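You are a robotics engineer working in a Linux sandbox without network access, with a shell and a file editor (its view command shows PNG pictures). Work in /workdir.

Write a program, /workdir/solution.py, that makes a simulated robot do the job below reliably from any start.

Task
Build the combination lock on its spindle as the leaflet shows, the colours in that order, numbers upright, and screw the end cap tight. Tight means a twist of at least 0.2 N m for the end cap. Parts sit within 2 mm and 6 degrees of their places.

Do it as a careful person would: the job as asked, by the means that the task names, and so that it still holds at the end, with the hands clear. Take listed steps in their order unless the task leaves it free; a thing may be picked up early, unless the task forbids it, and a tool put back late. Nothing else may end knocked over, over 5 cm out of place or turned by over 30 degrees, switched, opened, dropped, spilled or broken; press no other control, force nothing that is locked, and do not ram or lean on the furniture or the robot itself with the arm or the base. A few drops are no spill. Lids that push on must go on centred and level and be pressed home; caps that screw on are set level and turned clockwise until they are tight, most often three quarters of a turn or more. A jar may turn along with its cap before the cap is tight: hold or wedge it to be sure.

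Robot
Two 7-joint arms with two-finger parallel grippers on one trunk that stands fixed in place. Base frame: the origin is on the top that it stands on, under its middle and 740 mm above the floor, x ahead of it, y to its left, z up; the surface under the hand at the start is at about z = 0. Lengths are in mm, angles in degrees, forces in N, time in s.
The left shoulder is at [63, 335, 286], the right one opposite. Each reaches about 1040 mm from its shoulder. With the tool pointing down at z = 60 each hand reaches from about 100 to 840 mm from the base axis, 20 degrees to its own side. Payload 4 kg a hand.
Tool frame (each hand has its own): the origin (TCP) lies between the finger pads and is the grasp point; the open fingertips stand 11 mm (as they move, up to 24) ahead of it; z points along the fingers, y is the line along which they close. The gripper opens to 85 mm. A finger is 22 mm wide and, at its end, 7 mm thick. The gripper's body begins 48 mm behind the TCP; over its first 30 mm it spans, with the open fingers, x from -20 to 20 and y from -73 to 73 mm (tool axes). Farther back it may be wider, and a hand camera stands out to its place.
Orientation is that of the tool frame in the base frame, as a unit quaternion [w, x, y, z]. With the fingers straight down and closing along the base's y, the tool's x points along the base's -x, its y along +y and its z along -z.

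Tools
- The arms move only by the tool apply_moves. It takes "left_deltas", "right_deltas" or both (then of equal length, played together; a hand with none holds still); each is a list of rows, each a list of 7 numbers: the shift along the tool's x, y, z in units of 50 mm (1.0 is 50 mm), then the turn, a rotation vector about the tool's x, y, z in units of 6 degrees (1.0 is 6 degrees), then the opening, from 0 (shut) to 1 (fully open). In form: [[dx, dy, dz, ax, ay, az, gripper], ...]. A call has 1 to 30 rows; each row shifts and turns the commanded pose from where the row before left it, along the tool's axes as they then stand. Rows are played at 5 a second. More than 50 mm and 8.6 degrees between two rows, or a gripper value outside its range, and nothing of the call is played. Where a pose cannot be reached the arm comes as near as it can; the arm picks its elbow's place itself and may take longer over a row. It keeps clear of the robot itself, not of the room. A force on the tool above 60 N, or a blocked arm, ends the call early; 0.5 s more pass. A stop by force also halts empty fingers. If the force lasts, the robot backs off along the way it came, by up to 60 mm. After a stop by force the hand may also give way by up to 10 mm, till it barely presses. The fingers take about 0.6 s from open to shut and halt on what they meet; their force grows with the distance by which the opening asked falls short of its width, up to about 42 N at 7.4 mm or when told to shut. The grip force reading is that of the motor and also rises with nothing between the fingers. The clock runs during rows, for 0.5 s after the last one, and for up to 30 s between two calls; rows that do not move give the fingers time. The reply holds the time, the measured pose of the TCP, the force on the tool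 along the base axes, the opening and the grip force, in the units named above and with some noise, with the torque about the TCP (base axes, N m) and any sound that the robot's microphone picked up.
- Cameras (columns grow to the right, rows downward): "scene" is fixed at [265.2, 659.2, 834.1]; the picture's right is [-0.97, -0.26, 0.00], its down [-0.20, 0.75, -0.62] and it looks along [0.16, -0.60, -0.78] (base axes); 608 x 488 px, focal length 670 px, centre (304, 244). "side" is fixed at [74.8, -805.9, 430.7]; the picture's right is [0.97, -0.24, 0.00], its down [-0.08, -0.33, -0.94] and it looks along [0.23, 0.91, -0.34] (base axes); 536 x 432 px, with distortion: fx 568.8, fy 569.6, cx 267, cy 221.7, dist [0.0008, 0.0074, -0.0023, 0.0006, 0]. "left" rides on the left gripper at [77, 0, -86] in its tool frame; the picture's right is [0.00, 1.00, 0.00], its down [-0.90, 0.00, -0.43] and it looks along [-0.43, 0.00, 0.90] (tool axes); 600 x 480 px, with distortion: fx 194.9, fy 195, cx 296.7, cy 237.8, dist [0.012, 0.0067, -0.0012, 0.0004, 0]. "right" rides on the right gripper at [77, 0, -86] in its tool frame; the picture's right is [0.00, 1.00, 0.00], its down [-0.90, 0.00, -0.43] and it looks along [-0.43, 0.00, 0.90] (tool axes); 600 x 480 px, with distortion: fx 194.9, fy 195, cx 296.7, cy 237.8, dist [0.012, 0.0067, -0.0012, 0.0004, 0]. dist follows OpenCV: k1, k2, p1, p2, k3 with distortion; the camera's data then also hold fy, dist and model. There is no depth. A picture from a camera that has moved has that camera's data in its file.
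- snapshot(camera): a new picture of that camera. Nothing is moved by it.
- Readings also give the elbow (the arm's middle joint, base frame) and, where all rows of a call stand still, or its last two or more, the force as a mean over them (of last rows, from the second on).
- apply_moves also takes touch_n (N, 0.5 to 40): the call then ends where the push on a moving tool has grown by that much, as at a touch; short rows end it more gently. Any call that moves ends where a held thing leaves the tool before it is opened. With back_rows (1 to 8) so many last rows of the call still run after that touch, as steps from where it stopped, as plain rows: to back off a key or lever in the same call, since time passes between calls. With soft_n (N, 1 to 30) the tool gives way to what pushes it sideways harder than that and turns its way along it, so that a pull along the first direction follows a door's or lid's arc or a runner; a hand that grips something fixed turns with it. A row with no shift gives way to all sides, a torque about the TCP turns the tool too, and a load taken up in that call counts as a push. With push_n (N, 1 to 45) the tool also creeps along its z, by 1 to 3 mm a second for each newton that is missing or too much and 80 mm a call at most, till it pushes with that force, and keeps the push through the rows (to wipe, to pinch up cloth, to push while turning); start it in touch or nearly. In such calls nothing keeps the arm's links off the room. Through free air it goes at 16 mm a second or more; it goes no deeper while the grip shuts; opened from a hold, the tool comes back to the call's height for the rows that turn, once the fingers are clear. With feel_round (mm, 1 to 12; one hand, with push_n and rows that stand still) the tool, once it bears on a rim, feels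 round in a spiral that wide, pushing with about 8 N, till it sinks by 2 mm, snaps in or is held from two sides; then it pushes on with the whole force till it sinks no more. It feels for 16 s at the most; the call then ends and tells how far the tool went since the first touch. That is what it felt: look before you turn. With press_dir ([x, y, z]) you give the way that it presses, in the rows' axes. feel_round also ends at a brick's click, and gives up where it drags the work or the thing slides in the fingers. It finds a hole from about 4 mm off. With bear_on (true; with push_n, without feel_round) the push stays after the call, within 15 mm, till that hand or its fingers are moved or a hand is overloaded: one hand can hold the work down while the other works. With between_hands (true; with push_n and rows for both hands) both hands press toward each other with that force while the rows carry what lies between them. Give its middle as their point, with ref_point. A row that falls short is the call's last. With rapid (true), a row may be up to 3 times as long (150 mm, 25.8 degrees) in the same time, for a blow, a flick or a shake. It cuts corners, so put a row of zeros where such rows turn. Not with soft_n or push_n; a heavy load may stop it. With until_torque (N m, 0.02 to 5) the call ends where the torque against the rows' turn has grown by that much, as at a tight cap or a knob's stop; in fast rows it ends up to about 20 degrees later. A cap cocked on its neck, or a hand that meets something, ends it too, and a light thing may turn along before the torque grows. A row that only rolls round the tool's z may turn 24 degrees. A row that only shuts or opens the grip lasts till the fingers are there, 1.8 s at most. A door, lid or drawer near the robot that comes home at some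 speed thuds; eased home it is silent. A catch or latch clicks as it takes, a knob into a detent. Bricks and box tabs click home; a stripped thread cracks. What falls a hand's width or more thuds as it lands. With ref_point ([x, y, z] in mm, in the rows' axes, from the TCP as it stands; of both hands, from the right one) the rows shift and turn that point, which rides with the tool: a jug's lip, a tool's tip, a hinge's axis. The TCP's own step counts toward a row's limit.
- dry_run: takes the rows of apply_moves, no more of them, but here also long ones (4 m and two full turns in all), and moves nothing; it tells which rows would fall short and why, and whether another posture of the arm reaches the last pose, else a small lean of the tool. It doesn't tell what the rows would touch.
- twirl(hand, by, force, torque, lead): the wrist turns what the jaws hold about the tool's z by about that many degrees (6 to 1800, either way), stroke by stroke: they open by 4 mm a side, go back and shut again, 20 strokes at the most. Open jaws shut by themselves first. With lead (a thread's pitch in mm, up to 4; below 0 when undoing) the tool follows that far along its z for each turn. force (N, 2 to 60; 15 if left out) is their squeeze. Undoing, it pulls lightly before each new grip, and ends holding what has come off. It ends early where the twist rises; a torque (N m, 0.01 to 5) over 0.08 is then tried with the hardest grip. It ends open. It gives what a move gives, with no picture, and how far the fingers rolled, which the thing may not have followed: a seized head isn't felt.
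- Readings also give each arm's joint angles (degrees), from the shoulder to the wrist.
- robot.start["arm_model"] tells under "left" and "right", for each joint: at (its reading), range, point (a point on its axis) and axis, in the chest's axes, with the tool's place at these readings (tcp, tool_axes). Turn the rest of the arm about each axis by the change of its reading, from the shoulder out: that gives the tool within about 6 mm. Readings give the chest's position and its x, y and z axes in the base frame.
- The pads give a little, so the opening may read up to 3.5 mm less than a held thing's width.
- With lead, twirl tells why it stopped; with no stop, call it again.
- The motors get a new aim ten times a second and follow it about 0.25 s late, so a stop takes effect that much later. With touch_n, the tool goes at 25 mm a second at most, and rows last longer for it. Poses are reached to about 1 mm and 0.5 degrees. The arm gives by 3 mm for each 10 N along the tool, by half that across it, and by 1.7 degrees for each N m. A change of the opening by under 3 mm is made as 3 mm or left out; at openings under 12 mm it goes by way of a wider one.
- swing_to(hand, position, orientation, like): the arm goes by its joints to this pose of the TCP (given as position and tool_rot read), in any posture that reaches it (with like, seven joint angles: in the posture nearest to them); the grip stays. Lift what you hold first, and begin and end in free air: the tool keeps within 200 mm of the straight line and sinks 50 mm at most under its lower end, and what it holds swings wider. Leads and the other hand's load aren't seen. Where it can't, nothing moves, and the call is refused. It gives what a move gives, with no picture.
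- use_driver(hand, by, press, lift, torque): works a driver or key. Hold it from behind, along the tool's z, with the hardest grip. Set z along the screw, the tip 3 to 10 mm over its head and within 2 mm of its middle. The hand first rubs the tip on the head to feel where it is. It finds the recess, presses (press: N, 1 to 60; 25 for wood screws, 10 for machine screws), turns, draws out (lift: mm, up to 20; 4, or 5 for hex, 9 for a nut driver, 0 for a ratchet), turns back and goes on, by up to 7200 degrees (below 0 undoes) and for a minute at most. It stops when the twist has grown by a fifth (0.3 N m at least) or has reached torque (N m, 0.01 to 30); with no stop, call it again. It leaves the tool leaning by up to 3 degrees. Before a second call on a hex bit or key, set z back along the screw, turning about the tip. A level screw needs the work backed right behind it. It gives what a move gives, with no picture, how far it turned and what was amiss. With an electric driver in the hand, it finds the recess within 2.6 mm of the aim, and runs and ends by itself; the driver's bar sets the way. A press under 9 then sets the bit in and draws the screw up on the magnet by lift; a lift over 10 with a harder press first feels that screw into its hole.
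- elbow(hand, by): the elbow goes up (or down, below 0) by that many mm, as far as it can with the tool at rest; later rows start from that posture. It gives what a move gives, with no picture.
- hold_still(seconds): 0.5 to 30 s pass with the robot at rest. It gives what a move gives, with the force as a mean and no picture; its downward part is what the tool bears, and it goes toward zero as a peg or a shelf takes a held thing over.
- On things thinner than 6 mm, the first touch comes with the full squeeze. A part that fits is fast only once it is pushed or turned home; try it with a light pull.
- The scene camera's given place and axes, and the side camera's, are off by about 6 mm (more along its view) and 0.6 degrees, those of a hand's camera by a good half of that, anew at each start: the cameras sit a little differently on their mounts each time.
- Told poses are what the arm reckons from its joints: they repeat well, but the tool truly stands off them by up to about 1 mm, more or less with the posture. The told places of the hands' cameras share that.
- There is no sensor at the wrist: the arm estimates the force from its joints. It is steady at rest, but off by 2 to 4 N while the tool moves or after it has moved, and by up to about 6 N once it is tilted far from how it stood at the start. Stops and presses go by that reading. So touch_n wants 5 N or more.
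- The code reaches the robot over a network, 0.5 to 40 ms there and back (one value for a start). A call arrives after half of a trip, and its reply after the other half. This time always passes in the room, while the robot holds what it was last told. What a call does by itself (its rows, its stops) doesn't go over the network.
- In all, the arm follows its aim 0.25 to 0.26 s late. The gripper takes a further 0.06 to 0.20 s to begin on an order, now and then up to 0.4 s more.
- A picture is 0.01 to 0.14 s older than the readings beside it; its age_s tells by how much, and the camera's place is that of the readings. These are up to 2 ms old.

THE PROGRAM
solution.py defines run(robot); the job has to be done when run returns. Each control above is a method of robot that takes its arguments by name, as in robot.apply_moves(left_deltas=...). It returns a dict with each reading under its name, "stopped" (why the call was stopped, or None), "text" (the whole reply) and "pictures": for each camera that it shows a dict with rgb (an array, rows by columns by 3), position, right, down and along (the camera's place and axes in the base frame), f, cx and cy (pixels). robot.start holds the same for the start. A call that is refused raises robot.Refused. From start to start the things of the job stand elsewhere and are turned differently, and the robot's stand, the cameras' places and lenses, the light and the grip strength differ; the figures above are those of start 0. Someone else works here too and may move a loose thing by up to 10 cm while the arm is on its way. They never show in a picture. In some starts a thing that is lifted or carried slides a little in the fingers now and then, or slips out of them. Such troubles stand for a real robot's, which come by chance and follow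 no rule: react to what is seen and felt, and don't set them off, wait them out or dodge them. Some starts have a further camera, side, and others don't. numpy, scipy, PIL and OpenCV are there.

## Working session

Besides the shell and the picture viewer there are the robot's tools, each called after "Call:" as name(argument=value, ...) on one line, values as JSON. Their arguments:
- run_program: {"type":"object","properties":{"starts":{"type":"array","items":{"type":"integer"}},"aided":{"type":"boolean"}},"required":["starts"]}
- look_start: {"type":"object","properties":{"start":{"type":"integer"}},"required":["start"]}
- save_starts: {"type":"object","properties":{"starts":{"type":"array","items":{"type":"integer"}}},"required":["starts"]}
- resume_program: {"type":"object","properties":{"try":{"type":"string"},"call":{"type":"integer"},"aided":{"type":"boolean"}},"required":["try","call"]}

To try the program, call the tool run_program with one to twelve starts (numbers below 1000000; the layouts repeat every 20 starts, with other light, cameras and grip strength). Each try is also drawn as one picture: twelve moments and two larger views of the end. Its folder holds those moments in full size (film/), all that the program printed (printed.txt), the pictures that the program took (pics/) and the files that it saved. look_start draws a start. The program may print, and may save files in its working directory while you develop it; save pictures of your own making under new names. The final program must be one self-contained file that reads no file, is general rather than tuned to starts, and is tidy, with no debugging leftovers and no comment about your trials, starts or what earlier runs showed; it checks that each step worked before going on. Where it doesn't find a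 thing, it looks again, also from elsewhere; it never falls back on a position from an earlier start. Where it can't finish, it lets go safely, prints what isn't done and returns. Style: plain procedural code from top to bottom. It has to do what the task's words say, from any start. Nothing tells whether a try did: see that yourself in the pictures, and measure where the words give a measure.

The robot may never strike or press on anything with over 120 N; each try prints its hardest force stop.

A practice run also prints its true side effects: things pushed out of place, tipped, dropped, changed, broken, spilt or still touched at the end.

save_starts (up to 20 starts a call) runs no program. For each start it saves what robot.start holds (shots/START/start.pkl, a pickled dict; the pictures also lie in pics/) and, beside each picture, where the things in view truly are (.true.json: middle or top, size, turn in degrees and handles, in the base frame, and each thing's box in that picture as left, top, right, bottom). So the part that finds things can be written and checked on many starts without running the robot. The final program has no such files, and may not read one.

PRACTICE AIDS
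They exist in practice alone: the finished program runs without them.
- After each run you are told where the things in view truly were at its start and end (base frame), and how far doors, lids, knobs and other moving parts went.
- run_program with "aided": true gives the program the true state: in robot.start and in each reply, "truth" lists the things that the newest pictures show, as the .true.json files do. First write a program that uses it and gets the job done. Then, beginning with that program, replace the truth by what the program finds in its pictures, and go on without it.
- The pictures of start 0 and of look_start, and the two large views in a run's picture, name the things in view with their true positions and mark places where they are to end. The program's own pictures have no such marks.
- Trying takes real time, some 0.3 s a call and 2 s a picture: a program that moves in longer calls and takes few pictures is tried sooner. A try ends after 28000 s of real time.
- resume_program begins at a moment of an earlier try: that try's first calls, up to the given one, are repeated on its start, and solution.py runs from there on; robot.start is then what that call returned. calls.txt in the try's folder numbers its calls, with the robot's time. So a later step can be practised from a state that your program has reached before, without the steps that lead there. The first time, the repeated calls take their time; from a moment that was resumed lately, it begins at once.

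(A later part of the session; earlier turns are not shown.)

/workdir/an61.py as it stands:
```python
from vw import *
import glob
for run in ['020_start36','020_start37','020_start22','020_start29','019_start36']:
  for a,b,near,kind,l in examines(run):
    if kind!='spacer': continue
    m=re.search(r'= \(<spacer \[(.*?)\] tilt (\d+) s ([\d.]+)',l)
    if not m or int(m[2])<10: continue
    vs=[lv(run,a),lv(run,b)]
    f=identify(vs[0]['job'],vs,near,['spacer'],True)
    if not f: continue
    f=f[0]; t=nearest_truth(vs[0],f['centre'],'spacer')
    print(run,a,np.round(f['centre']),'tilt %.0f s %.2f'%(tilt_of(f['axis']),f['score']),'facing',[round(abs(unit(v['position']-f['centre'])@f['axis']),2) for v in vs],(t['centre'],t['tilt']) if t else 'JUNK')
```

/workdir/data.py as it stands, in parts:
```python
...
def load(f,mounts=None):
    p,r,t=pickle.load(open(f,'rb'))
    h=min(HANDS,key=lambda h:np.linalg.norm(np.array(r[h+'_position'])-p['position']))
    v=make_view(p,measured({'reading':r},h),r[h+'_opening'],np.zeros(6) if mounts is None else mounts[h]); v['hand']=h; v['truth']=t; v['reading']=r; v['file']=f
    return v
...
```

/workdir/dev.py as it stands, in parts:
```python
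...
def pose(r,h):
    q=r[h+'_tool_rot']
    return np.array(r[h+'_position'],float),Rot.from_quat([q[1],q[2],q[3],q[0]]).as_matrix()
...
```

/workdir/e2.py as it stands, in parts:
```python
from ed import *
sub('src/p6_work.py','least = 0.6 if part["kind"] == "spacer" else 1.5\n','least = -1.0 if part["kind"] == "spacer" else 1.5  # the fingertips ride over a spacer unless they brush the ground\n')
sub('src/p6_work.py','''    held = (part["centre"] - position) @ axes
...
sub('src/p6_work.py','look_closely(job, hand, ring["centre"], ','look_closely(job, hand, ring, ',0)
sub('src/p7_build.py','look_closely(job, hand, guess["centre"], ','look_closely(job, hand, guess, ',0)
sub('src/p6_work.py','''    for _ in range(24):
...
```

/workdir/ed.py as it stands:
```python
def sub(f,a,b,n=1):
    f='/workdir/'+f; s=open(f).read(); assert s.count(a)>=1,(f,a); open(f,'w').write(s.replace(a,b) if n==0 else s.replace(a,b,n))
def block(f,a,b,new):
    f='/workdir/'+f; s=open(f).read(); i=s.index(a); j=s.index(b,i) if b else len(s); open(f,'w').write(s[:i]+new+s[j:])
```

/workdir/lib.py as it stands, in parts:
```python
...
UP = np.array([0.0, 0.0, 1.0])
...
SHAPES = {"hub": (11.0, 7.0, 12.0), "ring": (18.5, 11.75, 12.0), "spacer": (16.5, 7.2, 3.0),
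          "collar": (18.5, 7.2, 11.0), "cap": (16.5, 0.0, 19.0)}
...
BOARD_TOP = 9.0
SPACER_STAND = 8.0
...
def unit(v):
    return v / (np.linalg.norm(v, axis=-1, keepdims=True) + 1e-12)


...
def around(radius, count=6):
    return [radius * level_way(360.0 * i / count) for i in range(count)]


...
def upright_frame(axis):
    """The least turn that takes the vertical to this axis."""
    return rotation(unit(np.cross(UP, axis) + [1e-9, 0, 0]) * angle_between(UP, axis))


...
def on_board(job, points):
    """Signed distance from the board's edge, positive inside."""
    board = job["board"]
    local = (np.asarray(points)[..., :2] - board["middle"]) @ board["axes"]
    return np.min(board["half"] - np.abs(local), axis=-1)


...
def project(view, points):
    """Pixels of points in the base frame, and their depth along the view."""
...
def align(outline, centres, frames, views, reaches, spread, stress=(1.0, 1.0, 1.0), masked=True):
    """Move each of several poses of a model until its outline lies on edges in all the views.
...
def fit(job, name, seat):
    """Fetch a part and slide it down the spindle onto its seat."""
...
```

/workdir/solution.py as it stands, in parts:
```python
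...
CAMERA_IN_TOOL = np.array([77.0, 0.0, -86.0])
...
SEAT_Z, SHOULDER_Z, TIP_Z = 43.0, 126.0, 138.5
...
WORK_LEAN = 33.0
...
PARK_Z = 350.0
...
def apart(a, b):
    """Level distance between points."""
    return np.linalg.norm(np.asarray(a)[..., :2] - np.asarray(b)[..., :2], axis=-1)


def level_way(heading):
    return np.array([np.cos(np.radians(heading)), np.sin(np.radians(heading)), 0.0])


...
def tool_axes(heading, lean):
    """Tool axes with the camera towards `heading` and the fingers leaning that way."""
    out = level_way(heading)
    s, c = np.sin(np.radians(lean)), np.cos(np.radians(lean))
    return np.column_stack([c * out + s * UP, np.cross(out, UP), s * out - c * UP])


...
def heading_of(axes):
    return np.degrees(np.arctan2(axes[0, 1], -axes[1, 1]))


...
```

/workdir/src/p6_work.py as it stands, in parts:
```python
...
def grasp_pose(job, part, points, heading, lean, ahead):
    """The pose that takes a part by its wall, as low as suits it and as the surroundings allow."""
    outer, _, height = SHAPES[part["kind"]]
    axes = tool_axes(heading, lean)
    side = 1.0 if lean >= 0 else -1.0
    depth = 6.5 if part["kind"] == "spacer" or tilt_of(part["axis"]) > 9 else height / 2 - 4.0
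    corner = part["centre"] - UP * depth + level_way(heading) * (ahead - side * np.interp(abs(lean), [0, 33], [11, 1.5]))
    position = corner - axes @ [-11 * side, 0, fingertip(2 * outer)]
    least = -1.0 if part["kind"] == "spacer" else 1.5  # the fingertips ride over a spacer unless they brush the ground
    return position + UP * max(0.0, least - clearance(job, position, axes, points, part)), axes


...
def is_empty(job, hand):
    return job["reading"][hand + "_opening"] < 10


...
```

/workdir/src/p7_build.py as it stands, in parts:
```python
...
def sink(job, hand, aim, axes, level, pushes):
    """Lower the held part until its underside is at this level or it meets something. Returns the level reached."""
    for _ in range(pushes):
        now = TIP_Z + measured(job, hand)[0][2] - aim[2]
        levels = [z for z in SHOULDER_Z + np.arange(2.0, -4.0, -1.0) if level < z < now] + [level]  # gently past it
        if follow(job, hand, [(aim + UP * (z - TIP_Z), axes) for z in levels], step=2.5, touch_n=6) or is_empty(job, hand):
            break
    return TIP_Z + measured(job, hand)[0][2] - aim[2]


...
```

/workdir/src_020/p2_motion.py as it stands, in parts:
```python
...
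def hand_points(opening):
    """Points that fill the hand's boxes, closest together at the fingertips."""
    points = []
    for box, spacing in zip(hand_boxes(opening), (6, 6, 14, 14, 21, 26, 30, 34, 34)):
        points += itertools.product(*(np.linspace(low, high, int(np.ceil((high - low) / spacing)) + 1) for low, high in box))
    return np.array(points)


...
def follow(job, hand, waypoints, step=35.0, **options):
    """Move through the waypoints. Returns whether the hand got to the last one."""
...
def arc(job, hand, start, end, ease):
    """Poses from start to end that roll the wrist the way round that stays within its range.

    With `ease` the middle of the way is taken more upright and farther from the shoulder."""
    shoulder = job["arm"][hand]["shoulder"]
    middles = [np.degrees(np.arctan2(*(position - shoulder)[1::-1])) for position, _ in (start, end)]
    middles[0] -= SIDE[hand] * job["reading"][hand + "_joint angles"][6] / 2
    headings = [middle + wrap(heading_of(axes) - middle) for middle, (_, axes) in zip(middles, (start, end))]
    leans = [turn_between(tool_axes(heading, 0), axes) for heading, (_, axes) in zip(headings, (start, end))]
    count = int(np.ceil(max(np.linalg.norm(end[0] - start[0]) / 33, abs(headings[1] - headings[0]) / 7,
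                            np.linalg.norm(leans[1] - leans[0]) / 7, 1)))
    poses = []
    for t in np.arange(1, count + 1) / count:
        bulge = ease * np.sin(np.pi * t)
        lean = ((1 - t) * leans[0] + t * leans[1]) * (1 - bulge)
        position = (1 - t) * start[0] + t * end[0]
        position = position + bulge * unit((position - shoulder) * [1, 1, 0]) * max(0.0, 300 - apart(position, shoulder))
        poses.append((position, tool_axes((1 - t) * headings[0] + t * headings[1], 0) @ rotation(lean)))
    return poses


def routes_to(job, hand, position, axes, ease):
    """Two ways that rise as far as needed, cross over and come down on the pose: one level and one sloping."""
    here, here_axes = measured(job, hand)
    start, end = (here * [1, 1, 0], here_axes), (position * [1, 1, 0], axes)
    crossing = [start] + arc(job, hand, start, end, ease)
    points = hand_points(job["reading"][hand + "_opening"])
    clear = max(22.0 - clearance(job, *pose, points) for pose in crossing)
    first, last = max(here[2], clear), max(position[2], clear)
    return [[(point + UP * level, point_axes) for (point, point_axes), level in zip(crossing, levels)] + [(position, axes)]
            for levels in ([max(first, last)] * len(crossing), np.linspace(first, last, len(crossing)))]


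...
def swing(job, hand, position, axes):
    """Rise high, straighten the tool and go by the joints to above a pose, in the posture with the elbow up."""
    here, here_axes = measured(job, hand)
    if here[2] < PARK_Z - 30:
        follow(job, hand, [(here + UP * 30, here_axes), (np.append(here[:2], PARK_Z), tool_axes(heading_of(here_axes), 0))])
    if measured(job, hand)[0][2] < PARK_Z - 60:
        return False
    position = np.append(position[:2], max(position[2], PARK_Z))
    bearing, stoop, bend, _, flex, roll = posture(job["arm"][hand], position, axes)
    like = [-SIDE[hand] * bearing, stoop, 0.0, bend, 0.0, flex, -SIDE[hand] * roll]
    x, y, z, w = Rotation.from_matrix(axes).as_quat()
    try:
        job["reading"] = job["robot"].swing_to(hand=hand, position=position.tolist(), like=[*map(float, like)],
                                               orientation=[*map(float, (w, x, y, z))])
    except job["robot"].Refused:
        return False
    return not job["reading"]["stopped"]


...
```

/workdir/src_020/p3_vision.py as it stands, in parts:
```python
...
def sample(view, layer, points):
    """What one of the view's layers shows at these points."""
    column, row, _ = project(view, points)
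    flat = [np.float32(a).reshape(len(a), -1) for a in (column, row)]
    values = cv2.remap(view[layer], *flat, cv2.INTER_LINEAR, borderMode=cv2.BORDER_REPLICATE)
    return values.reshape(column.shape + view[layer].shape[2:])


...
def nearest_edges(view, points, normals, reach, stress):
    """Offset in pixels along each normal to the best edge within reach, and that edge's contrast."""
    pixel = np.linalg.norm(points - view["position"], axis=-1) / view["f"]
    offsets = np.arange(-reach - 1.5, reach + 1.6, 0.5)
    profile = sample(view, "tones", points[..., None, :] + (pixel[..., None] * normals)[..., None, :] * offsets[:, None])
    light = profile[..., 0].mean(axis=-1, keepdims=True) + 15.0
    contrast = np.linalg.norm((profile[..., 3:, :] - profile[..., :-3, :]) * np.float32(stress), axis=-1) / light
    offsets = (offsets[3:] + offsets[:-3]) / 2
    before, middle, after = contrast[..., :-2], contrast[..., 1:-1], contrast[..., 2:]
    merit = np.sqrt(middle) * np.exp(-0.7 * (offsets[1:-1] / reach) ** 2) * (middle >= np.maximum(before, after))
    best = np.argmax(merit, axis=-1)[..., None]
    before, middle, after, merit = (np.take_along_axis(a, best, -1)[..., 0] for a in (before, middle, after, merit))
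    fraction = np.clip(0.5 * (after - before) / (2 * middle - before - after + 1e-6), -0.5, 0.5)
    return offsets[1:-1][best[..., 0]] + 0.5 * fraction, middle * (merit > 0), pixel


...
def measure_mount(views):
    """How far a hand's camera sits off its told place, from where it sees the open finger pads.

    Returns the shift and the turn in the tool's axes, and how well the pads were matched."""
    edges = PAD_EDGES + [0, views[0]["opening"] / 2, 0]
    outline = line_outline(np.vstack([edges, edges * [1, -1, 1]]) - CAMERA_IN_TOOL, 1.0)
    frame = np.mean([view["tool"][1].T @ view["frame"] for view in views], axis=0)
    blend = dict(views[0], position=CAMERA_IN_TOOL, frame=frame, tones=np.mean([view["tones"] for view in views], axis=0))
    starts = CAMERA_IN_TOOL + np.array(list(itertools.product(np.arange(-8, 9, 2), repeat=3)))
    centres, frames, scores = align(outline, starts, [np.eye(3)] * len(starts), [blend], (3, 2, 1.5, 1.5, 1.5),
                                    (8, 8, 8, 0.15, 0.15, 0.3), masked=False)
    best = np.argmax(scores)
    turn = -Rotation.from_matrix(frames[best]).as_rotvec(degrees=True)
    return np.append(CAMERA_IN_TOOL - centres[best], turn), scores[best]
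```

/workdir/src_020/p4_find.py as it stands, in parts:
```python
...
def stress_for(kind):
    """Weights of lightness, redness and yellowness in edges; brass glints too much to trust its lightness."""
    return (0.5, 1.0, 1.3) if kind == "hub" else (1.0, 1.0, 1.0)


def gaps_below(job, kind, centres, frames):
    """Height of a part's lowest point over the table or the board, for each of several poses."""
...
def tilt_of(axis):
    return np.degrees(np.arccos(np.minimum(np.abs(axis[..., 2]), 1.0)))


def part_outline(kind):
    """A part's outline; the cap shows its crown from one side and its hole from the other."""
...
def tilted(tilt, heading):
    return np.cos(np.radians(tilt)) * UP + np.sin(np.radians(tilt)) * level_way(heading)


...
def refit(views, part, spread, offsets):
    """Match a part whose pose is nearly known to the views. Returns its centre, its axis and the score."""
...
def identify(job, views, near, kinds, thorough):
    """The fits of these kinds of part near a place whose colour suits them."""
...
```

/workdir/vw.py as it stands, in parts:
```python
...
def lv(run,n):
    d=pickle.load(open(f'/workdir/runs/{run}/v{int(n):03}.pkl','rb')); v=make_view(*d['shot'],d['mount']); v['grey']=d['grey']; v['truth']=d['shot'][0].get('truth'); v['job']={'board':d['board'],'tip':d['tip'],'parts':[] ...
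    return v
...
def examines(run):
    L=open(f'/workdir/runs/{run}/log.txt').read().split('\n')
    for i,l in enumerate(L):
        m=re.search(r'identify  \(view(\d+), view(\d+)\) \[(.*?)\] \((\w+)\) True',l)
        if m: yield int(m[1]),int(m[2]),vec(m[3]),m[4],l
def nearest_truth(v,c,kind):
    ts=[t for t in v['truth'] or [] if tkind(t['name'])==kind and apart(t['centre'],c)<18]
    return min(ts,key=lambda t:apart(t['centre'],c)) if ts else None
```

```bash
cd /workdir && cat > e3.py <<'EOF'
from ed import *
block('src/p4_find.py','def fit_part(','def refit(','''def unlikeliness(job, views, kind, centres, frames):
    """What speaks against each of several tilted poses of a part."""
    outer, tilt = SHAPES[kind][0], tilt_of(frames[:, :, 2])
    least = np.degrees(np.arcsin(BOARD_TOP / 2 / outer)) - 2
    unpropped = ((np.abs(on_board(job, centres) + 4) > outer) | (tilt < least)) & (tilt < 78)
    floating = np.maximum(np.abs(gaps_below(job, kind, centres, frames)) - 2.0, 0)
    against = 0.02 + np.interp(tilt, [15, 35], [0.15, 0.06]) * unpropped + 0.03 * floating + 0.2 * (tilt < 9)
    if kind == "spacer":  # it does not stand on its rim, and seen edge on it matches any straight edge
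        facing = np.abs([np.sum(unit(view["position"] - centres) * frames[:, :, 2], axis=-1) for view in views])
        against += 0.2 * (tilt > 75) + 0.35 * np.mean(np.interp(facing, [0.1, 0.35], [1, 0]), axis=0)
    return against


def fit_part(job, views, kind, near, thorough):
    """The resting pose near a place in which a part of this kind best explains the edges in the views."""
    outline, stress = part_outline(kind), stress_for(kind)
    offsets = [np.zeros(3)] + (around(4.5) + around(9.0, 10) if thorough else around(5.0, 3))
    steepest = 65 if kind == "spacer" else 90
    tilts = ((25, 60), (48, 45), (steepest, 15)) if thorough else ((35, 90), (steepest, 90))
    flat = [UP, -UP] if kind == "cap" else [UP]
    leaning = [tilted(tilt, heading) for tilt, step in tilts
               for heading in range(0, 180 if tilt == 90 and kind != "cap" else 360, step)]
    fits = []
    for axes, spread in ((flat, (5, 5, 0.6, 0.3, 0.3, 0.3)), (leaning, (5, 5, 2.5, 20, 20, 20))):
        frames = np.array([upright_frame(axis) for axis in axes for _ in offsets])
        centres = np.array([near + offset for _ in axes for offset in offsets])
        centres[:, 2] -= gaps_below(job, kind, centres, frames)
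        if kind == "spacer" and axes is flat:
            centres, frames = np.vstack([centres, centres + UP * SPACER_STAND]), np.vstack([frames, frames])
        for reaches in ((4, 3, 2), (2, 1.5, 1.5, 1.5)):
            centres, frames, scores = align(outline, centres, frames, views, reaches, spread, stress)
            if axes is leaning and (kind == "spacer" or len(reaches) > 3):
                scores = scores - unlikeliness(job, views, kind, centres, frames)
            best = np.argsort(-scores)[:16]
            centres, frames, scores = centres[best], frames[best], scores[best]
        fits += zip(scores, centres, frames[:, :, 2])
    score, centre, axis = max(fits, key=lambda fit: fit[0])
    axis = axis if kind == "cap" else axis * np.sign(axis[2])
    axis = axis if tilt_of(axis) > 9 else UP * np.sign(axis[2])
    return {"kind": kind, "centre": centre, "axis": axis, "score": score}


''')
EOF
python3 e3.py && python3 build.py && python3 an61.py; cat an57.py | head -30
```

```text
020_start36 255 [ 381. -149.   11.] tilt 0 s 0.28 facing [np.float64(0.92), np.float64(0.95)] ([373.0, -147.0, 23.0], 55)
020_start36 275 [ 461. -438.   16.] tilt 68 s 0.15 facing [np.float64(0.38), np.float64(0.67)] JUNK
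020_start36 295 [ 216. -136.   21.] tilt 52 s 0.37 facing [np.float64(0.62), np.float64(0.42)] JUNK
020_start36 298 [ 219. -127.   24.] tilt 65 s 0.35 facing [np.float64(0.61), np.float64(0.39)] JUNK
020_start36 301 [ 219. -127.   24.] tilt 68 s 0.35 facing [np.float64(0.64), np.float64(0.35)] JUNK
020_start36 304 [ 212. -122.   22.] tilt 45 s 0.31 facing [np.float64(0.75), np.float64(0.34)] JUNK
020_start36 307 [ 217. -123.   25.] tilt 64 s 0.32 facing [np.float64(0.69), np.float64(0.39)] JUNK
020_start36 328 [ 220. -160.   19.] tilt 53 s 0.33 facing [np.float64(0.54), np.float64(0.87)] JUNK
020_start36 331 [ 221. -159.   18.] tilt 48 s 0.32 facing [np.float64(0.8), np.float64(0.35)] JUNK
020_start36 334 [ 219. -146.   11.] tilt 0 s 0.29 facing [np.float64(0.9), np.float64(0.93)] JUNK
020_start36 337 [ 219. -151.   13.] tilt 28 s 0.30 facing [np.float64(0.78), np.float64(0.48)] JUNK
020_start36 340 [ 214. -155.   21.] tilt 69 s 0.32 facing [np.float64(0.34), np.float64(0.87)] JUNK
020_start36 351 [483. -23.   8.] tilt 19 s 0.17 facing [np.float64(0.75), np.float64(0.76)] JUNK
020_start36 354 [486. -34.  10.] tilt 0 s 0.23 facing [np.float64(0.93), np.float64(0.79)] JUNK
020_start36 357 [492. -36.  15.] tilt 68 s 0.28 facing [np.float64(0.01), np.float64(0.0)] JUNK
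020_start36 360 [499. -46.  10.] tilt 0 s 0.16 facing [np.float64(0.95), np.float64(0.94)] JUNK
019_start36 131 [ 221. -133.   20.] tilt 53 s 0.27 facing [np.float64(0.49), np.float64(0.89)] JUNK
019_start36 134 [ 216. -135.   15.] tilt 47 s 0.34 facing [np.float64(0.4), np.float64(0.62)] JUNK
019_start36 137 [ 216. -134.   24.] tilt 65 s 0.32 facing [np.float64(0.43), np.float64(0.8)] JUNK
019_start36 140 [ 217. -139.   17.] tilt 32 s 0.33 facing [np.float64(0.57), np.float64(0.93)] JUNK
019_start36 143 [ 215. -144.   14.] tilt 65 s 0.35 facing [np.float64(0.34), np.float64(0.6)] JUNK
019_start36 146 [ 218. -126.   22.] tilt 48 s 0.31 facing [np.float64(0.51), np.float64(0.89)] JUNK
019_start36 199 [219. -92.  16.] tilt 50 s 0.29 facing [np.float64(0.8), np.float64(0.37)] JUNK
019_start36 239 [ 437. -491.    9.] tilt 0 s 0.08 facing [np.float64(0.93), np.float64(0.92)] JUNK
# whole find_parts on logged surveys, in order, with the first survey as background
from an43 import *
import os
from multiprocessing import Pool
def one(a):
    run,most=a; out=[]; J=None
    for ns in surveys(run)[:most]:
        vs,things,job=setup(run,ns)
        if J is None: J=dict(job,**{'first views':[],'first parts':[]})
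        J['tip']=job['tip']
        things=[t for t in things if t['centre'][2]<35]; seen=[]
        for t in things[::-1]:
            if not any(s['name']==t['name'] and apart(s['centre'],t['centre'])<8 for s in seen): seen.append(t)
        t0=time.process_time(); P=find_parts(J,vs,[name_of(t['name']) for t in seen]); s=f'{run} {ns[0]} n={len(seen)} {time.process_time()-t0:.0f}s'
        for t in seen:
            m=[p for p in P if p['name']==name_of(t['name']) and apart(p['centre'],t['centre'])<7]
            T=min(t['tilt'],180-t['tilt'])
            if not m: s+=f"\n   MISS {t['name']} {t['centre']} T{t['tilt']}"
            elif m[0]['score']<0.48 or abs(tilt_of(m[0]['axis'])-T)>15: s+=f"\n   weak {t['name']} {t['centre']} T{t['tilt']}: T{tilt_of(m[0]['axis']):.0f} s {m[0]['score']:.2f}"
        for p in P:
            if not any(p['name']==name_of(t['name']) and apart(p['centre'],t['centre'])<7 for t in seen): s+=f"\n   FALSE {p['name']} {p['centre'].round()} T{tilt_of(p['axis']):.0f} s {p['score']:.2f}"
        out.append(s)
    return '\n'.join(out)
if __name__=='__main__':
    most=int(sys.argv[1])
    with Pool(2) as p:
        for s in p.imap(one,[(r,most) for r in sorted(os.listdir('runs')) if os.path.exists(f'runs/{r}/log.txt') and any(r.startswith(a) for a in sys.argv[2:])]): print(s,flush=True)
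```

```bash
cd /workdir && cat > e4.py <<'EOF'
from ed import *
sub('src/p4_find.py','''            if axes is leaning and (kind == "spacer" or len(reaches) > 3):
''','''            if axes is leaning:
''')
EOF
python3 e4.py && python3 build.py && cat > an62.py <<'EOF'
from vw import *
from multiprocessing import Pool
import os
def one(run):
  out=[]
  for a,b,near,kind,l in examines(run):
    if kind=='hub': continue
    m=re.search(r'= \(<(\w+) \[(.*?)\] tilt (\d+) s ([\d.]+)',l)
    vs=[lv(run,a),lv(run,b)]
    t=nearest_truth(vs[0],near,kind)
    if not t: continue
    T=min(t['tilt'],180-t['tilt'])
    if T<9 and (kind!='spacer' or t['centre'][2]>15): continue
    f=identify(vs[0]['job'],vs,near,[kind],True)
    old=float(m[4]) if m else 0
    if not f: out.append(f'{run} {a} {kind} T{T} NONE old {old}'); continue
    f=f[0]; e=np.linalg.norm(f['centre']-t['centre'])
    if (kind=='spacer' and (T>9 or f['score']<0.62)) or e>3.2 or abs(tilt_of(f['axis'])-T)>9 or f['score']<old-0.04 or f['score']>old+0.04:
        out.append(f"{run} {a} {kind} T{T} fit T{tilt_of(f['axis']):.0f} err {e:.1f} s {f['score']:.2f} old {old}")
    else: out.append('')
  return out
if __name__=='__main__':
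  with Pool(2) as p:
    n=0
    for o in p.imap(one,[r for r in sorted(os.listdir('runs')) if r[:3] in('019','020') and os.path.exists(f'runs/{r}/log.txt')]):
        n+=len(o)
        for s in o:
            if s: print(s,flush=True)
  print(n)
vs=[lv('020_start36',244),lv('020_start36',245)]
if __name__=='__main__': print(identify(vs[0]['job'],vs,np.array([331,-140,20.]),['spacer'],True))
EOF
time python3 an62.py
```

```text
019_start37 31 ring T32 fit T22 err 1.4 s 0.40 old 0.4
020_start22 161 spacer T0 fit T0 err 1.8 s 0.55 old 0.55
020_start22 167 spacer T0 fit T0 err 7.5 s 0.43 old 0.44
020_start22 183 spacer T0 fit T0 err 1.5 s 0.46 old 0.46
020_start22 186 spacer T0 fit T0 err 2.2 s 0.51 old 0.51
020_start22 202 ring T18 fit T20 err 4.2 s 0.58 old 0.58
020_start36 125 ring T9 fit T0 err 4.1 s 0.33 old 0.33
020_start36 255 spacer T55 fit T0 err 14.9 s 0.28 old 0.29
020_start37 236 spacer T9 fit T0 err 2.5 s 0.46 old 0.46
64
[{'kind': 'spacer', 'centre': array([ 330.32, -139.58,   20.37]), 'axis': array([-0.41, -0.54,  0.74]), 'score': np.float64(0.3662910041690132), 'name': 'spacer'}]
real	0m40.672s
user	0m53.901s
sys	0m5.890s
```

```bash
cd /workdir && cat > e5.py <<'EOF'
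from ed import *
sub('src/p2_motion.py','''        points += itertools.product(*(np.linspace(low, high, int(np.ceil((high - low) / spacing)) + 1) for low, high in box))
''','''        counts = np.ceil(np.diff(box)[:, 0] / spacing).astype(int) + 1
        points += itertools.product(*(np.linspace(*span, count) for span, count in zip(box, counts)))
''')
sub('src/p2_motion.py','''        position = position + bulge * unit((position - shoulder) * [1, 1, 0]) * max(0.0, 300 - apart(position, shoulder))
''','''        position += bulge * unit((position - shoulder) * [1, 1, 0]) * max(0.0, 300 - apart(position, shoulder))
''')
sub('src/p2_motion.py','''    return [[(point + UP * level, point_axes) for (point, point_axes), level in zip(crossing, levels)] + [(position, axes)]
''','''    return [[(pose[0] + UP * level, pose[1]) for pose, level in zip(crossing, levels)] + [(position, axes)]
''')
sub('src/p2_motion.py','''        follow(job, hand, [(here + UP * 30, here_axes), (np.append(here[:2], PARK_Z), tool_axes(heading_of(here_axes), 0))])
''','''        upright = tool_axes(heading_of(here_axes), 0)
        follow(job, hand, [(here + UP * 30, here_axes), (np.append(here[:2], PARK_Z), upright)])
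''')
sub('src/p3_vision.py','''    profile = sample(view, "tones", points[..., None, :] + (pixel[..., None] * normals)[..., None, :] * offsets[:, None])
''','''    steps = pixel[..., None] * normals
    profile = sample(view, "tones", points[..., None, :] + steps[..., None, :] * offsets[:, None])
''')
sub('src/p3_vision.py','''    blend = dict(views[0], position=CAMERA_IN_TOOL, frame=frame, tones=np.mean([view["tones"] for view in views], axis=0))
''','''    tones = np.mean([view["tones"] for view in views], axis=0)
    blend = dict(views[0], position=CAMERA_IN_TOOL, frame=frame, tones=tones)
''')
sub('src/p6_work.py','''    corner = part["centre"] - UP * depth + level_way(heading) * (ahead - side * np.interp(abs(lean), [0, 33], [11, 1.5]))
''','''    behind = np.interp(abs(lean), [0, WORK_LEAN], [11, 1.5])
    corner = part["centre"] - UP * depth + level_way(heading) * (ahead - side * behind)
''')
sub('src/p7_build.py','''        if follow(job, hand, [(aim + UP * (z - TIP_Z), axes) for z in levels], step=2.5, touch_n=6) or is_empty(job, hand):
            break
''','''        arrived = follow(job, hand, [(aim + UP * (z - TIP_Z), axes) for z in levels], step=2.5, touch_n=6)
        if arrived or is_empty(job, hand):
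            break
''')
EOF
python3 e5.py && python3 build.py final && awk 'length>120{print FILENAME": "FNR": "length}' src/*.py; python3 -c "import ast,sys;ast.parse(open('solution.py').read())"
```

```text
(no output)
```

Call:
run_program(starts=[56,41,42,43,44,45])

```text
start 56: the program ran to its end; ended at 1257 s after 990 calls; force stops 0; side effects: none; picture: runs/022_start56/film.png
truly, at the start (base frame, mm): code hub middle [239.0, -199.0, 15.0], turned -164.0 degrees; blue number ring middle [327.0, -317.0, 15.0], turned -90.0 degrees; spacer ring middle [395.0, 110.0, 19.0], turned -90.0 degrees; code hub middle [302.0, -37.0, 15.0], turned -16.0 degrees; yellow number ring middle [372.0, -401.0, 15.0], turned -121.0 degrees; spacer ring middle [395.0, 42.0, 19.0], turned -90.0 degrees; code hub middle [450.0, 98.0, 15.0], turned 152.0 degrees; red number ring middle [255.0, -245.0, 15.0], turned -90.0 degrees; spacer ring middle [395.0, -26.0, 19.0], turned -90.0 degrees; code hub middle [211.0, 66.0, 15.0], turned 161.0 degrees; green number ring middle [202.0, -121.0, 12.0], turned -177.0 degrees; spacer ring middle [395.0, -94.0, 19.0], turned -90.0 degrees; code hub middle [217.0, 142.0, 15.0], turned 137.0 degrees; orange number ring middle [205.0, -380.0, 13.0], turned -6.0 degrees; reset collar middle [445.0, -165.0, 15.0], turned 142.0 degrees; end cap middle [342.0, -119.0, 19.0], turned 49.0 degrees
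truly, at the end (base frame, mm): code hub middle [285.0, -131.0, 96.0], turned -144.0 degrees; blue number ring middle [286.0, -132.0, 49.0], turned -67.0 degrees; spacer ring middle [285.0, -131.0, 57.0], turned -99.0 degrees; code hub middle [285.0, -131.0, 49.0], turned -27.0 degrees; yellow number ring middle [286.0, -132.0, 64.0], turned -70.0 degrees; spacer ring middle [285.0, -131.0, 88.0], turned -168.0 degrees; code hub middle [286.0, -130.0, 65.0], turned 66.0 degrees; red number ring middle [287.0, -131.0, 80.0], turned -83.0 degrees; spacer ring middle [285.0, -131.0, 104.0], turned -58.0 degrees; code hub middle [285.0, -130.0, 111.0], turned 90.0 degrees; green number ring middle [285.0, -130.0, 96.0], turned -178.0 degrees; spacer ring middle [286.0, -131.0, 73.0], turned -52.0 degrees; code hub middle [285.0, -130.0, 80.0], turned 76.0 degrees; orange number ring middle [286.0, -130.0, 111.0], turned 35.0 degrees; reset collar middle [285.0, -130.0, 123.0], turned 148.0 degrees; end cap middle [285.0, -130.0, 138.0], turned 10.0 degrees

start 41: the program ran to its end; ended at 1161 s after 853 calls; force stops 0; side effects: none; picture: runs/022_start41/film.png
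truly, at the start (base frame, mm): code hub middle [278.0, 93.0, 15.0], turned 61.0 degrees; blue number ring middle [278.0, -234.0, 15.0], turned 54.0 degrees; spacer ring middle [345.0, 259.0, 19.0], turned -90.0 degrees; code hub middle [290.0, 300.0, 15.0], turned 5.0 degrees; yellow number ring middle [157.0, -270.0, 14.0], turned 84.0 degrees; spacer ring middle [345.0, 191.0, 19.0], turned -90.0 degrees; code hub middle [179.0, 77.0, 15.0], turned 80.0 degrees; red number ring middle [351.0, -241.0, 15.0], turned 110.0 degrees; spacer ring middle [345.0, 123.0, 19.0], turned -90.0 degrees; code hub middle [221.0, 356.0, 6.0], turned -151.0 degrees; green number ring middle [263.0, -135.0, 15.0], turned -153.0 degrees; spacer ring middle [345.0, 55.0, 19.0], turned -90.0 degrees; code hub middle [177.0, 131.0, 15.0], turned 31.0 degrees; orange number ring middle [191.0, -126.0, 15.0], turned 38.0 degrees; reset collar middle [370.0, -44.0, 15.0], turned -105.0 degrees; end cap middle [397.0, -128.0, 19.0], turned 136.0 degrees
truly, at the end (base frame, mm): code hub middle [235.0, 20.0, 80.0], turned 52.0 degrees; blue number ring middle [235.0, 19.0, 49.0], turned 20.0 degrees; spacer ring middle [234.0, 19.0, 104.0], turned -130.0 degrees; yellow number ring middle [235.0, 20.0, 65.0], turned 60.0 degrees; spacer ring middle [235.0, 19.0, 88.0], turned -113.0 degrees; code hub middle [235.0, 20.0, 49.0], turned 56.0 degrees; red number ring middle [234.0, 19.0, 80.0], turned 162.0 degrees; spacer ring middle [235.0, 19.0, 72.0], turned -110.0 degrees; code hub middle [234.0, 19.0, 111.0], turned -157.0 degrees; green number ring middle [234.0, 20.0, 96.0], turned 173.0 degrees; spacer ring middle [234.0, 19.0, 57.0], turned -112.0 degrees; code hub middle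 [235.0, 20.0, 65.0], turned 42.0 degrees; orange number ring middle [235.0, 20.0, 111.0], turned 23.0 degrees; reset collar middle [235.0, 19.0, 123.0], turned -56.0 degrees; end cap middle [235.0, 20.0, 138.0], turned 140.0 degrees; green crew t-shirt middle [294.0, 560.0, 57.0], its own corners (two of the hem, then the upper outer ends) [[202.0, 596.0, 6.0], [241.0, 566.0, 5.0], [186.0, 471.0, 14.0], [205.0, 531.0, 5.0]], the middle of its top edge [332.0, 554.0, 101.0], 11% lying open

start 42: the program ran to its end; ended at 1304 s after 1015 calls; force stops 0; side effects: none; picture: runs/022_start42/film.png
truly, at the start (base frame, mm): code hub middle [204.0, -63.0, 12.0], turned -23.0 degrees; blue number ring middle [278.0, -379.0, 15.0], turned -115.0 degrees; spacer ring middle [395.0, 160.0, 19.0], turned -90.0 degrees; code hub middle [359.0, 217.0, 15.0], turned 171.0 degrees; yellow number ring middle [340.0, -341.0, 15.0], turned 108.0 degrees; spacer ring middle [395.0, 92.0, 19.0], turned -90.0 degrees; code hub middle [218.0, 189.0, 15.0], turned 0.0 degrees; red number ring middle [260.0, 52.0, 15.0], turned -170.0 degrees; spacer ring middle [395.0, 24.0, 19.0], turned -90.0 degrees; code hub middle [310.0, 61.0, 15.0], turned -170.0 degrees; green number ring middle [226.0, -169.0, 15.0], turned 83.0 degrees; spacer ring middle [395.0, -44.0, 19.0], turned -90.0 degrees; code hub middle [484.0, 160.0, 11.0], turned 56.0 degrees; orange number ring middle [198.0, -286.0, 11.0], turned 51.0 degrees; reset collar middle [426.0, -292.0, 15.0], turned -19.0 degrees; end cap middle [467.0, 12.0, 19.0], turned 167.0 degrees
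truly, at the end (base frame, mm): code hub middle [285.0, -80.0, 96.0], turned -50.0 degrees; blue number ring middle [285.0, -81.0, 49.0], turned -63.0 degrees; spacer ring middle [285.0, -80.0, 57.0], turned -156.0 degrees; code hub middle [285.0, -80.0, 65.0], turned 128.0 degrees; yellow number ring middle [284.0, -80.0, 65.0], turned 144.0 degrees; spacer ring middle [285.0, -80.0, 73.0], turned -166.0 degrees; code hub middle [285.0, -80.0, 80.0], turned 27.0 degrees; red number ring middle [284.0, -80.0, 80.0], turned -164.0 degrees; spacer ring middle [285.0, -80.0, 104.0], turned 30.0 degrees; code hub middle [285.0, -80.0, 49.0], turned 155.0 degrees; green number ring middle [284.0, -79.0, 96.0], turned 105.0 degrees; spacer ring middle [285.0, -81.0, 88.0], turned -57.0 degrees; code hub middle [285.0, -80.0, 111.0], turned 82.0 degrees; orange number ring middle [285.0, -80.0, 111.0], turned 117.0 degrees; reset collar middle [285.0, -79.0, 123.0], turned 46.0 degrees; end cap middle [285.0, -79.0, 138.0], turned 123.0 degrees

start 43: the program ran to its end; ended at 1095 s after 847 calls; force stops 0; side effects: none; picture: runs/022_start43/film.png
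truly, at the start (base frame, mm): code hub middle [174.0, 186.0, 15.0], turned 75.0 degrees; blue number ring middle [175.0, 0.0, 15.0], turned -53.0 degrees; spacer ring middle [345.0, 210.0, 19.0], turned -90.0 degrees; code hub middle [285.0, -22.0, 15.0], turned 18.0 degrees; yellow number ring middle [310.0, -306.0, 15.0], turned -14.0 degrees; spacer ring middle [345.0, 142.0, 19.0], turned -90.0 degrees; code hub middle [169.0, 87.0, 15.0], turned 173.0 degrees; red number ring middle [380.0, -277.0, 15.0], turned 12.0 degrees; spacer ring middle [345.0, 74.0, 19.0], turned -90.0 degrees; code hub middle [240.0, 176.0, 15.0], turned -179.0 degrees; green number ring middle [149.0, -293.0, 11.0], turned -121.0 degrees; spacer ring middle [345.0, 6.0, 19.0], turned -90.0 degrees; code hub middle [231.0, 251.0, 15.0], turned 87.0 degrees; orange number ring middle [205.0, -217.0, 15.0], turned -90.0 degrees; reset collar middle [377.0, -51.0, 15.0], turned -16.0 degrees; end cap middle [326.0, -230.0, 19.0], turned 90.0 degrees
truly, at the end (base frame, mm): code hub middle [235.0, -29.0, 80.0], turned 107.0 degrees; blue number ring middle [237.0, -30.0, 49.0], turned -48.0 degrees; spacer ring middle [235.0, -30.0, 104.0], turned -152.0 degrees; code hub middle [236.0, -30.0, 49.0], turned 5.0 degrees; yellow number ring middle [237.0, -29.0, 65.0], turned 46.0 degrees; spacer ring middle [235.0, -30.0, 88.0], turned -131.0 degrees; code hub middle [236.0, -29.0, 65.0], turned 160.0 degrees; red number ring middle [237.0, -29.0, 80.0], turned 59.0 degrees; spacer ring middle [236.0, -30.0, 57.0], turned -131.0 degrees; code hub middle [235.0, -30.0, 96.0], turned -131.0 degrees; green number ring middle [236.0, -30.0, 96.0], turned -73.0 degrees; spacer ring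 middle [236.0, -30.0, 73.0], turned -41.0 degrees; code hub middle [235.0, -30.0, 111.0], turned 115.0 degrees; orange number ring middle [235.0, -30.0, 111.0], turned -91.0 degrees; reset collar middle [236.0, -30.0, 123.0], turned 12.0 degrees; end cap middle [235.0, -29.0, 138.0], turned 106.0 degrees

start 44: the program ran to its end; ended at 929 s after 715 calls; force stops 0; side effects: none; picture: runs/022_start44/film.png
truly, at the start (base frame, mm): code hub middle [172.0, -264.0, 15.0], turned 178.0 degrees; blue number ring middle [248.0, 45.0, 15.0], turned 64.0 degrees; spacer ring middle [345.0, 159.0, 19.0], turned -90.0 degrees; code hub middle [417.0, 198.0, 15.0], turned 162.0 degrees; yellow number ring middle [251.0, -346.0, 15.0], turned 77.0 degrees; spacer ring middle [345.0, 91.0, 19.0], turned -90.0 degrees; code hub middle [145.0, 18.0, 6.0], turned -33.0 degrees; red number ring middle [152.0, -118.0, 12.0], turned 70.0 degrees; spacer ring middle [345.0, 23.0, 19.0], turned -90.0 degrees; code hub middle [173.0, 195.0, 15.0], turned 107.0 degrees; green number ring middle [223.0, -222.0, 15.0], turned 134.0 degrees; spacer ring middle [345.0, -45.0, 19.0], turned -90.0 degrees; code hub middle [322.0, 218.0, 15.0], turned 80.0 degrees; orange number ring middle [357.0, -351.0, 15.0], turned -32.0 degrees; reset collar middle [404.0, -278.0, 15.0], turned 77.0 degrees; end cap middle [394.0, -168.0, 19.0], turned 51.0 degrees
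truly, at the end (base frame, mm): code hub middle [235.0, -80.0, 111.0], turned -174.0 degrees; blue number ring middle [236.0, -80.0, 49.0], turned 81.0 degrees; spacer ring middle [235.0, -81.0, 104.0], turned -142.0 degrees; code hub middle [235.0, -80.0, 49.0], turned 101.0 degrees; yellow number ring middle [236.0, -80.0, 65.0], turned 76.0 degrees; spacer ring middle [235.0, -80.0, 73.0], turned -146.0 degrees; code hub middle [236.0, -81.0, 65.0], turned -51.0 degrees; red number ring middle [237.0, -80.0, 80.0], turned 60.0 degrees; spacer ring middle [235.0, -80.0, 88.0], turned -150.0 degrees; code hub middle [235.0, -80.0, 80.0], turned 138.0 degrees; green number ring middle [235.0, -80.0, 96.0], turned 123.0 degrees; spacer ring middle [236.0, -80.0, 57.0], turned -59.0 degrees; code hub middle [235.0, -80.0, 96.0], turned 25.0 degrees; orange number ring middle [236.0, -80.0, 111.0], turned 12.0 degrees; reset collar middle [235.0, -80.0, 123.0], turned 120.0 degrees; end cap middle [235.0, -80.0, 138.0], turned 1.0 degrees

start 45: the program ran to its end; ended at 1042 s after 777 calls; force stops 0; side effects: none; picture: runs/022_start45/film.png
truly, at the start (base frame, mm): code hub middle [197.0, 211.0, 15.0], turned -38.0 degrees; blue number ring middle [280.0, -178.0, 15.0], turned 146.0 degrees; spacer ring middle [345.0, 209.0, 19.0], turned -90.0 degrees; code hub middle [153.0, -7.0, 11.0], turned 105.0 degrees; yellow number ring middle [178.0, -198.0, 15.0], turned -144.0 degrees; spacer ring middle [345.0, 141.0, 19.0], turned -90.0 degrees; code hub middle [352.0, 269.0, 15.0], turned -176.0 degrees; red number ring middle [265.0, -269.0, 15.0], turned -2.0 degrees; spacer ring middle [345.0, 73.0, 19.0], turned -90.0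 degrees; code hub middle [395.0, 216.0, 15.0], turned -64.0 degrees; green number ring middle [356.0, -271.0, 15.0], turned -160.0 degrees; spacer ring middle [345.0, 5.0, 19.0], turned -90.0 degrees; code hub middle [279.0, 260.0, 15.0], turned -120.0 degrees; orange number ring middle [170.0, 79.0, 15.0], turned -58.0 degrees; reset collar middle [290.0, 73.0, 15.0], turned -101.0 degrees; end cap middle [414.0, -175.0, 19.0], turned -56.0 degrees
truly, at the end (base frame, mm): code hub middle [235.0, -30.0, 80.0], turned -11.0 degrees; blue number ring middle [234.0, -29.0, 49.0], turned 168.0 degrees; spacer ring middle [234.0, -31.0, 103.0], turned -151.0 degrees; code hub middle [234.0, -30.0, 111.0], turned 149.0 degrees; yellow number ring middle [234.0, -29.0, 65.0], turned -132.0 degrees; spacer ring middle [234.0, -31.0, 88.0], turned -134.0 degrees; code hub middle [234.0, -30.0, 65.0], turned 142.0 degrees; red number ring middle [234.0, -31.0, 80.0], turned -17.0 degrees; spacer ring middle [234.0, -30.0, 57.0], turned -133.0 degrees; code hub middle [234.0, -30.0, 49.0], turned -118.0 degrees; green number ring middle [234.0, -31.0, 96.0], turned -128.0 degrees; spacer ring middle [234.0, -30.0, 72.0], turned -140.0 degrees; code hub middle [235.0, -31.0, 96.0], turned -66.0 degrees; orange number ring middle [235.0, -31.0, 111.0], turned -74.0 degrees; reset collar middle [235.0, -30.0, 123.0], turned -79.0 degrees; end cap middle [235.0, -30.0, 138.0], turned -38.0 degrees
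```

```bash
cd /workdir; ls runs/022_start41; ls runs/022_start41/pics | wc -l; cat runs/022_start41/printed.txt; ls runs/022_start41/film; ls runs/022_start41/pics | tail -5; grep -c . runs/022_start41/calls.txt
```

```text
calls.txt
film
film.png
pics
printed.txt
solution.py
238
00_0s.png
01_40s.png
02_90s.png
03_129s.png
04_184s.png
05_264s.png
06_332s.png
07_478s.png
08_662s.png
09_862s.png
10_956s.png
11_1161s.png
871_right.png
880_right.json
880_right.png
899_right.json
899_right.png
853
```

View /workdir/runs/022_start41/film.png

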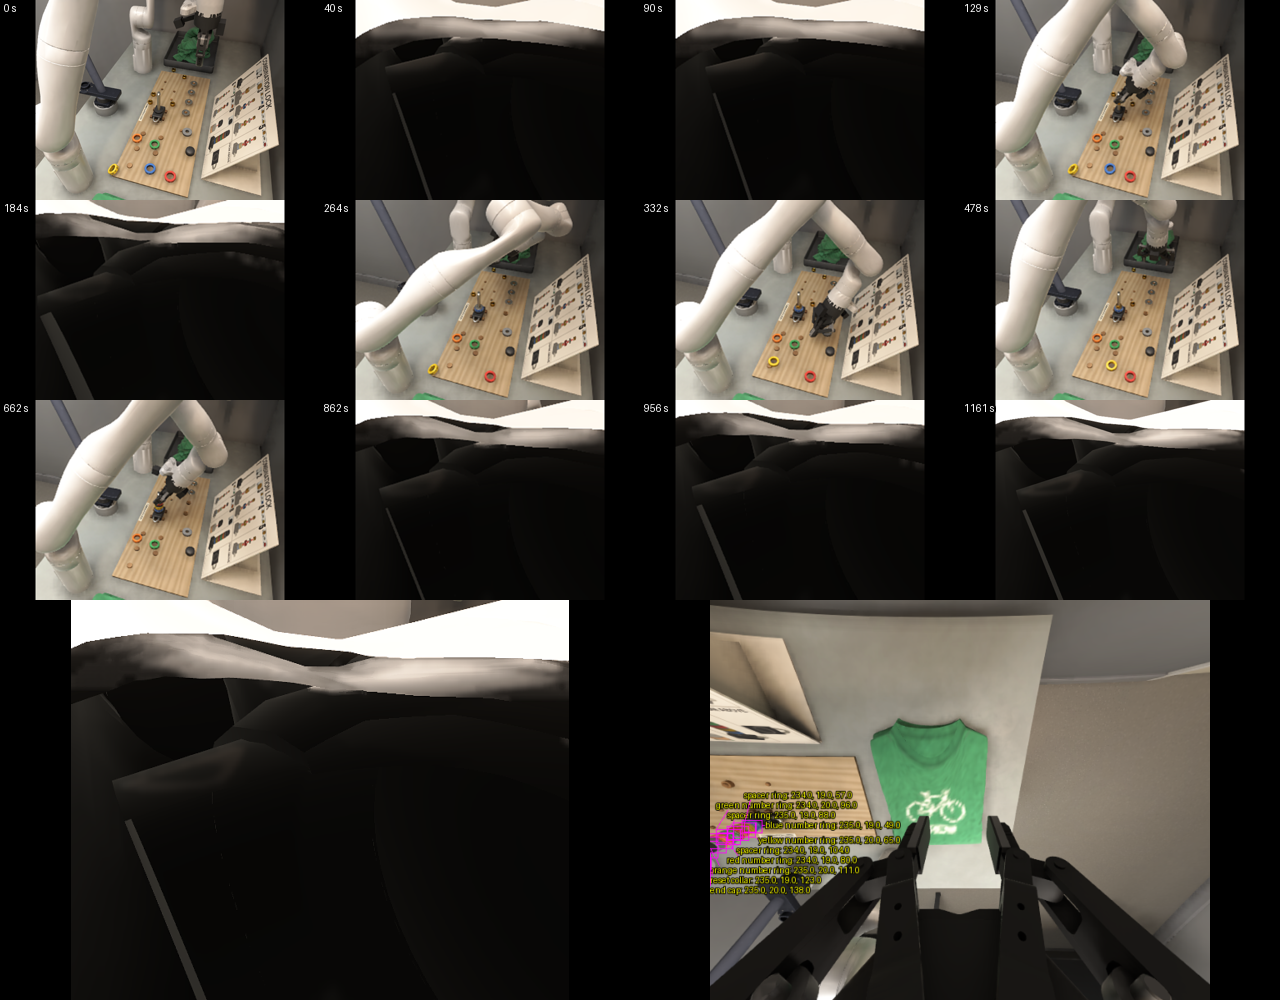

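```bash
cd /workdir && cat > chk.py <<'EOF'
# crops of the spindle from a final run's own pictures: the views after each part was released
import sys,glob,json,cv2,numpy as np
from lib import *
run,x,y=sys.argv[1],float(sys.argv[2]),float(sys.argv[3])
ims=[]
for f in sorted(glob.glob(f'runs/{run}/pics/*.json'),key=lambda f:int(f.split('/')[-1].split('_')[0])):
    d=json.load(open(f)); 
    if 'scene' in f or 'side' in f: continue
    P=np.array(d['position']); F=np.column_stack([d['right'],d['down'],d['along']]); 
    l=(np.array([x,y,95.])-P)@F
    if not(80<abs(l[0])<150 and np.linalg.norm(l)<235 and l[2]>60 and abs(l[1])<60): continue
    v=dict(position=P,frame=F,f=d['f'],fy=d.get('fy',d['f']),cx=d['cx'],cy=d['cy'],dist=d.get('dist',np.zeros(5)))
    u,w,_=project(v,np.array([x,y,95.])); u2,w2,_=project(v,np.array([x,y,140.]))
    ang=np.degrees(np.arctan2(u2-u,-(w2-w)))
    M=cv2.getRotationMatrix2D((float(u),float(w)),ang,1.8); M[:,2]+=np.array([80,110])-[u,w]
    im=cv2.warpAffine(cv2.imread(f[:-5]+'.png'),M,(160,220),flags=cv2.INTER_CUBIC); cv2.putText(im,f.split('/')[-1][:-5],(2,12),0,.4,(0,255,255)); ims.append(im)
while len(ims)%8: ims.append(ims[0]*0)
cv2.imwrite('v/a.png',np.vstack([np.hstack(ims[i:i+8]) for i in range(0,len(ims),8)])); print(len(ims))
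EOF
python3 chk.py 022_start41 235 20; cat runs/022_start41/pics/000_scene.json 2>/dev/null | head -c 600; python3 - <<'EOF'
import pickle,glob
for f in sorted(glob.glob('/workdir/shots/*/start.pkl'),key=lambda f:int(f.split('/')[-2])):
    s=pickle.load(open(f,'rb')); print(f.split('/')[-2],{k:[round(a) for a in p['position']] for k,p in s['pictures'].items() if k in('scene','side')})
EOF
```

```text
24
{"position": [412.5, -593.1, 701.7], "right": [0.961, 0.2765, 0.0], "down": [0.1929, -0.6706, -0.7163], "along": [-0.198, 0.6884, -0.6978], "f": 534.0, "cx": 304.0, "cy": 244.0, "age_s": 0.064}0 {'scene': [265, 659, 834], 'side': [75, -806, 431]}
1 {'scene': [-231, -300, 914], 'side': [463, -584, 767]}
2 {'scene': [116, -738, 690], 'side': [625, 533, 612]}
3 {'scene': [329, -707, 711], 'side': [-371, -842, 901]}
4 {'scene': [308, -974, 967], 'side': [-363, -793, 968]}
5 {'scene': [286, -620, 773], 'side': [-113, 137, 1007]}
6 {'scene': [-201, 315, 786], 'side': [256, -958, 1001]}
7 {'scene': [236, -637, 855], 'side': [55, 52, 1003]}
8 {'scene': [-44, 354, 831], 'side': [-224, -506, 832]}
9 {'scene': [418, -881, 909], 'side': [-61, 181, 1045]}
10 {'scene': [294, -666, 800], 'side': [-630, -950, 1269]}
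11 {'scene': [373, -701, 741], 'side': [-244, -693, 1124]}
12 {'scene': [379, -547, 793], 'side': [42, 53, 1062]}
13 {'scene': [124, -737, 702], 'side': [611, 506, 702]}
14 {'scene': [-99, 336, 836], 'side': [120, -778, 729]}
15 {'scene': [260, -940, 967], 'side': [-582, -913, 1230]}
16 {'scene': [-117, 246, 841], 'side': [497, -859, 1084]}
17 {'scene': [-165, 366, 773], 'side': [171, -715, 773]}
18 {'scene': [372, -384, 902], 'side': [-36, 101, 1088]}
19 {'scene': [232, -482, 922], 'side': [152, -814, 425]}
```

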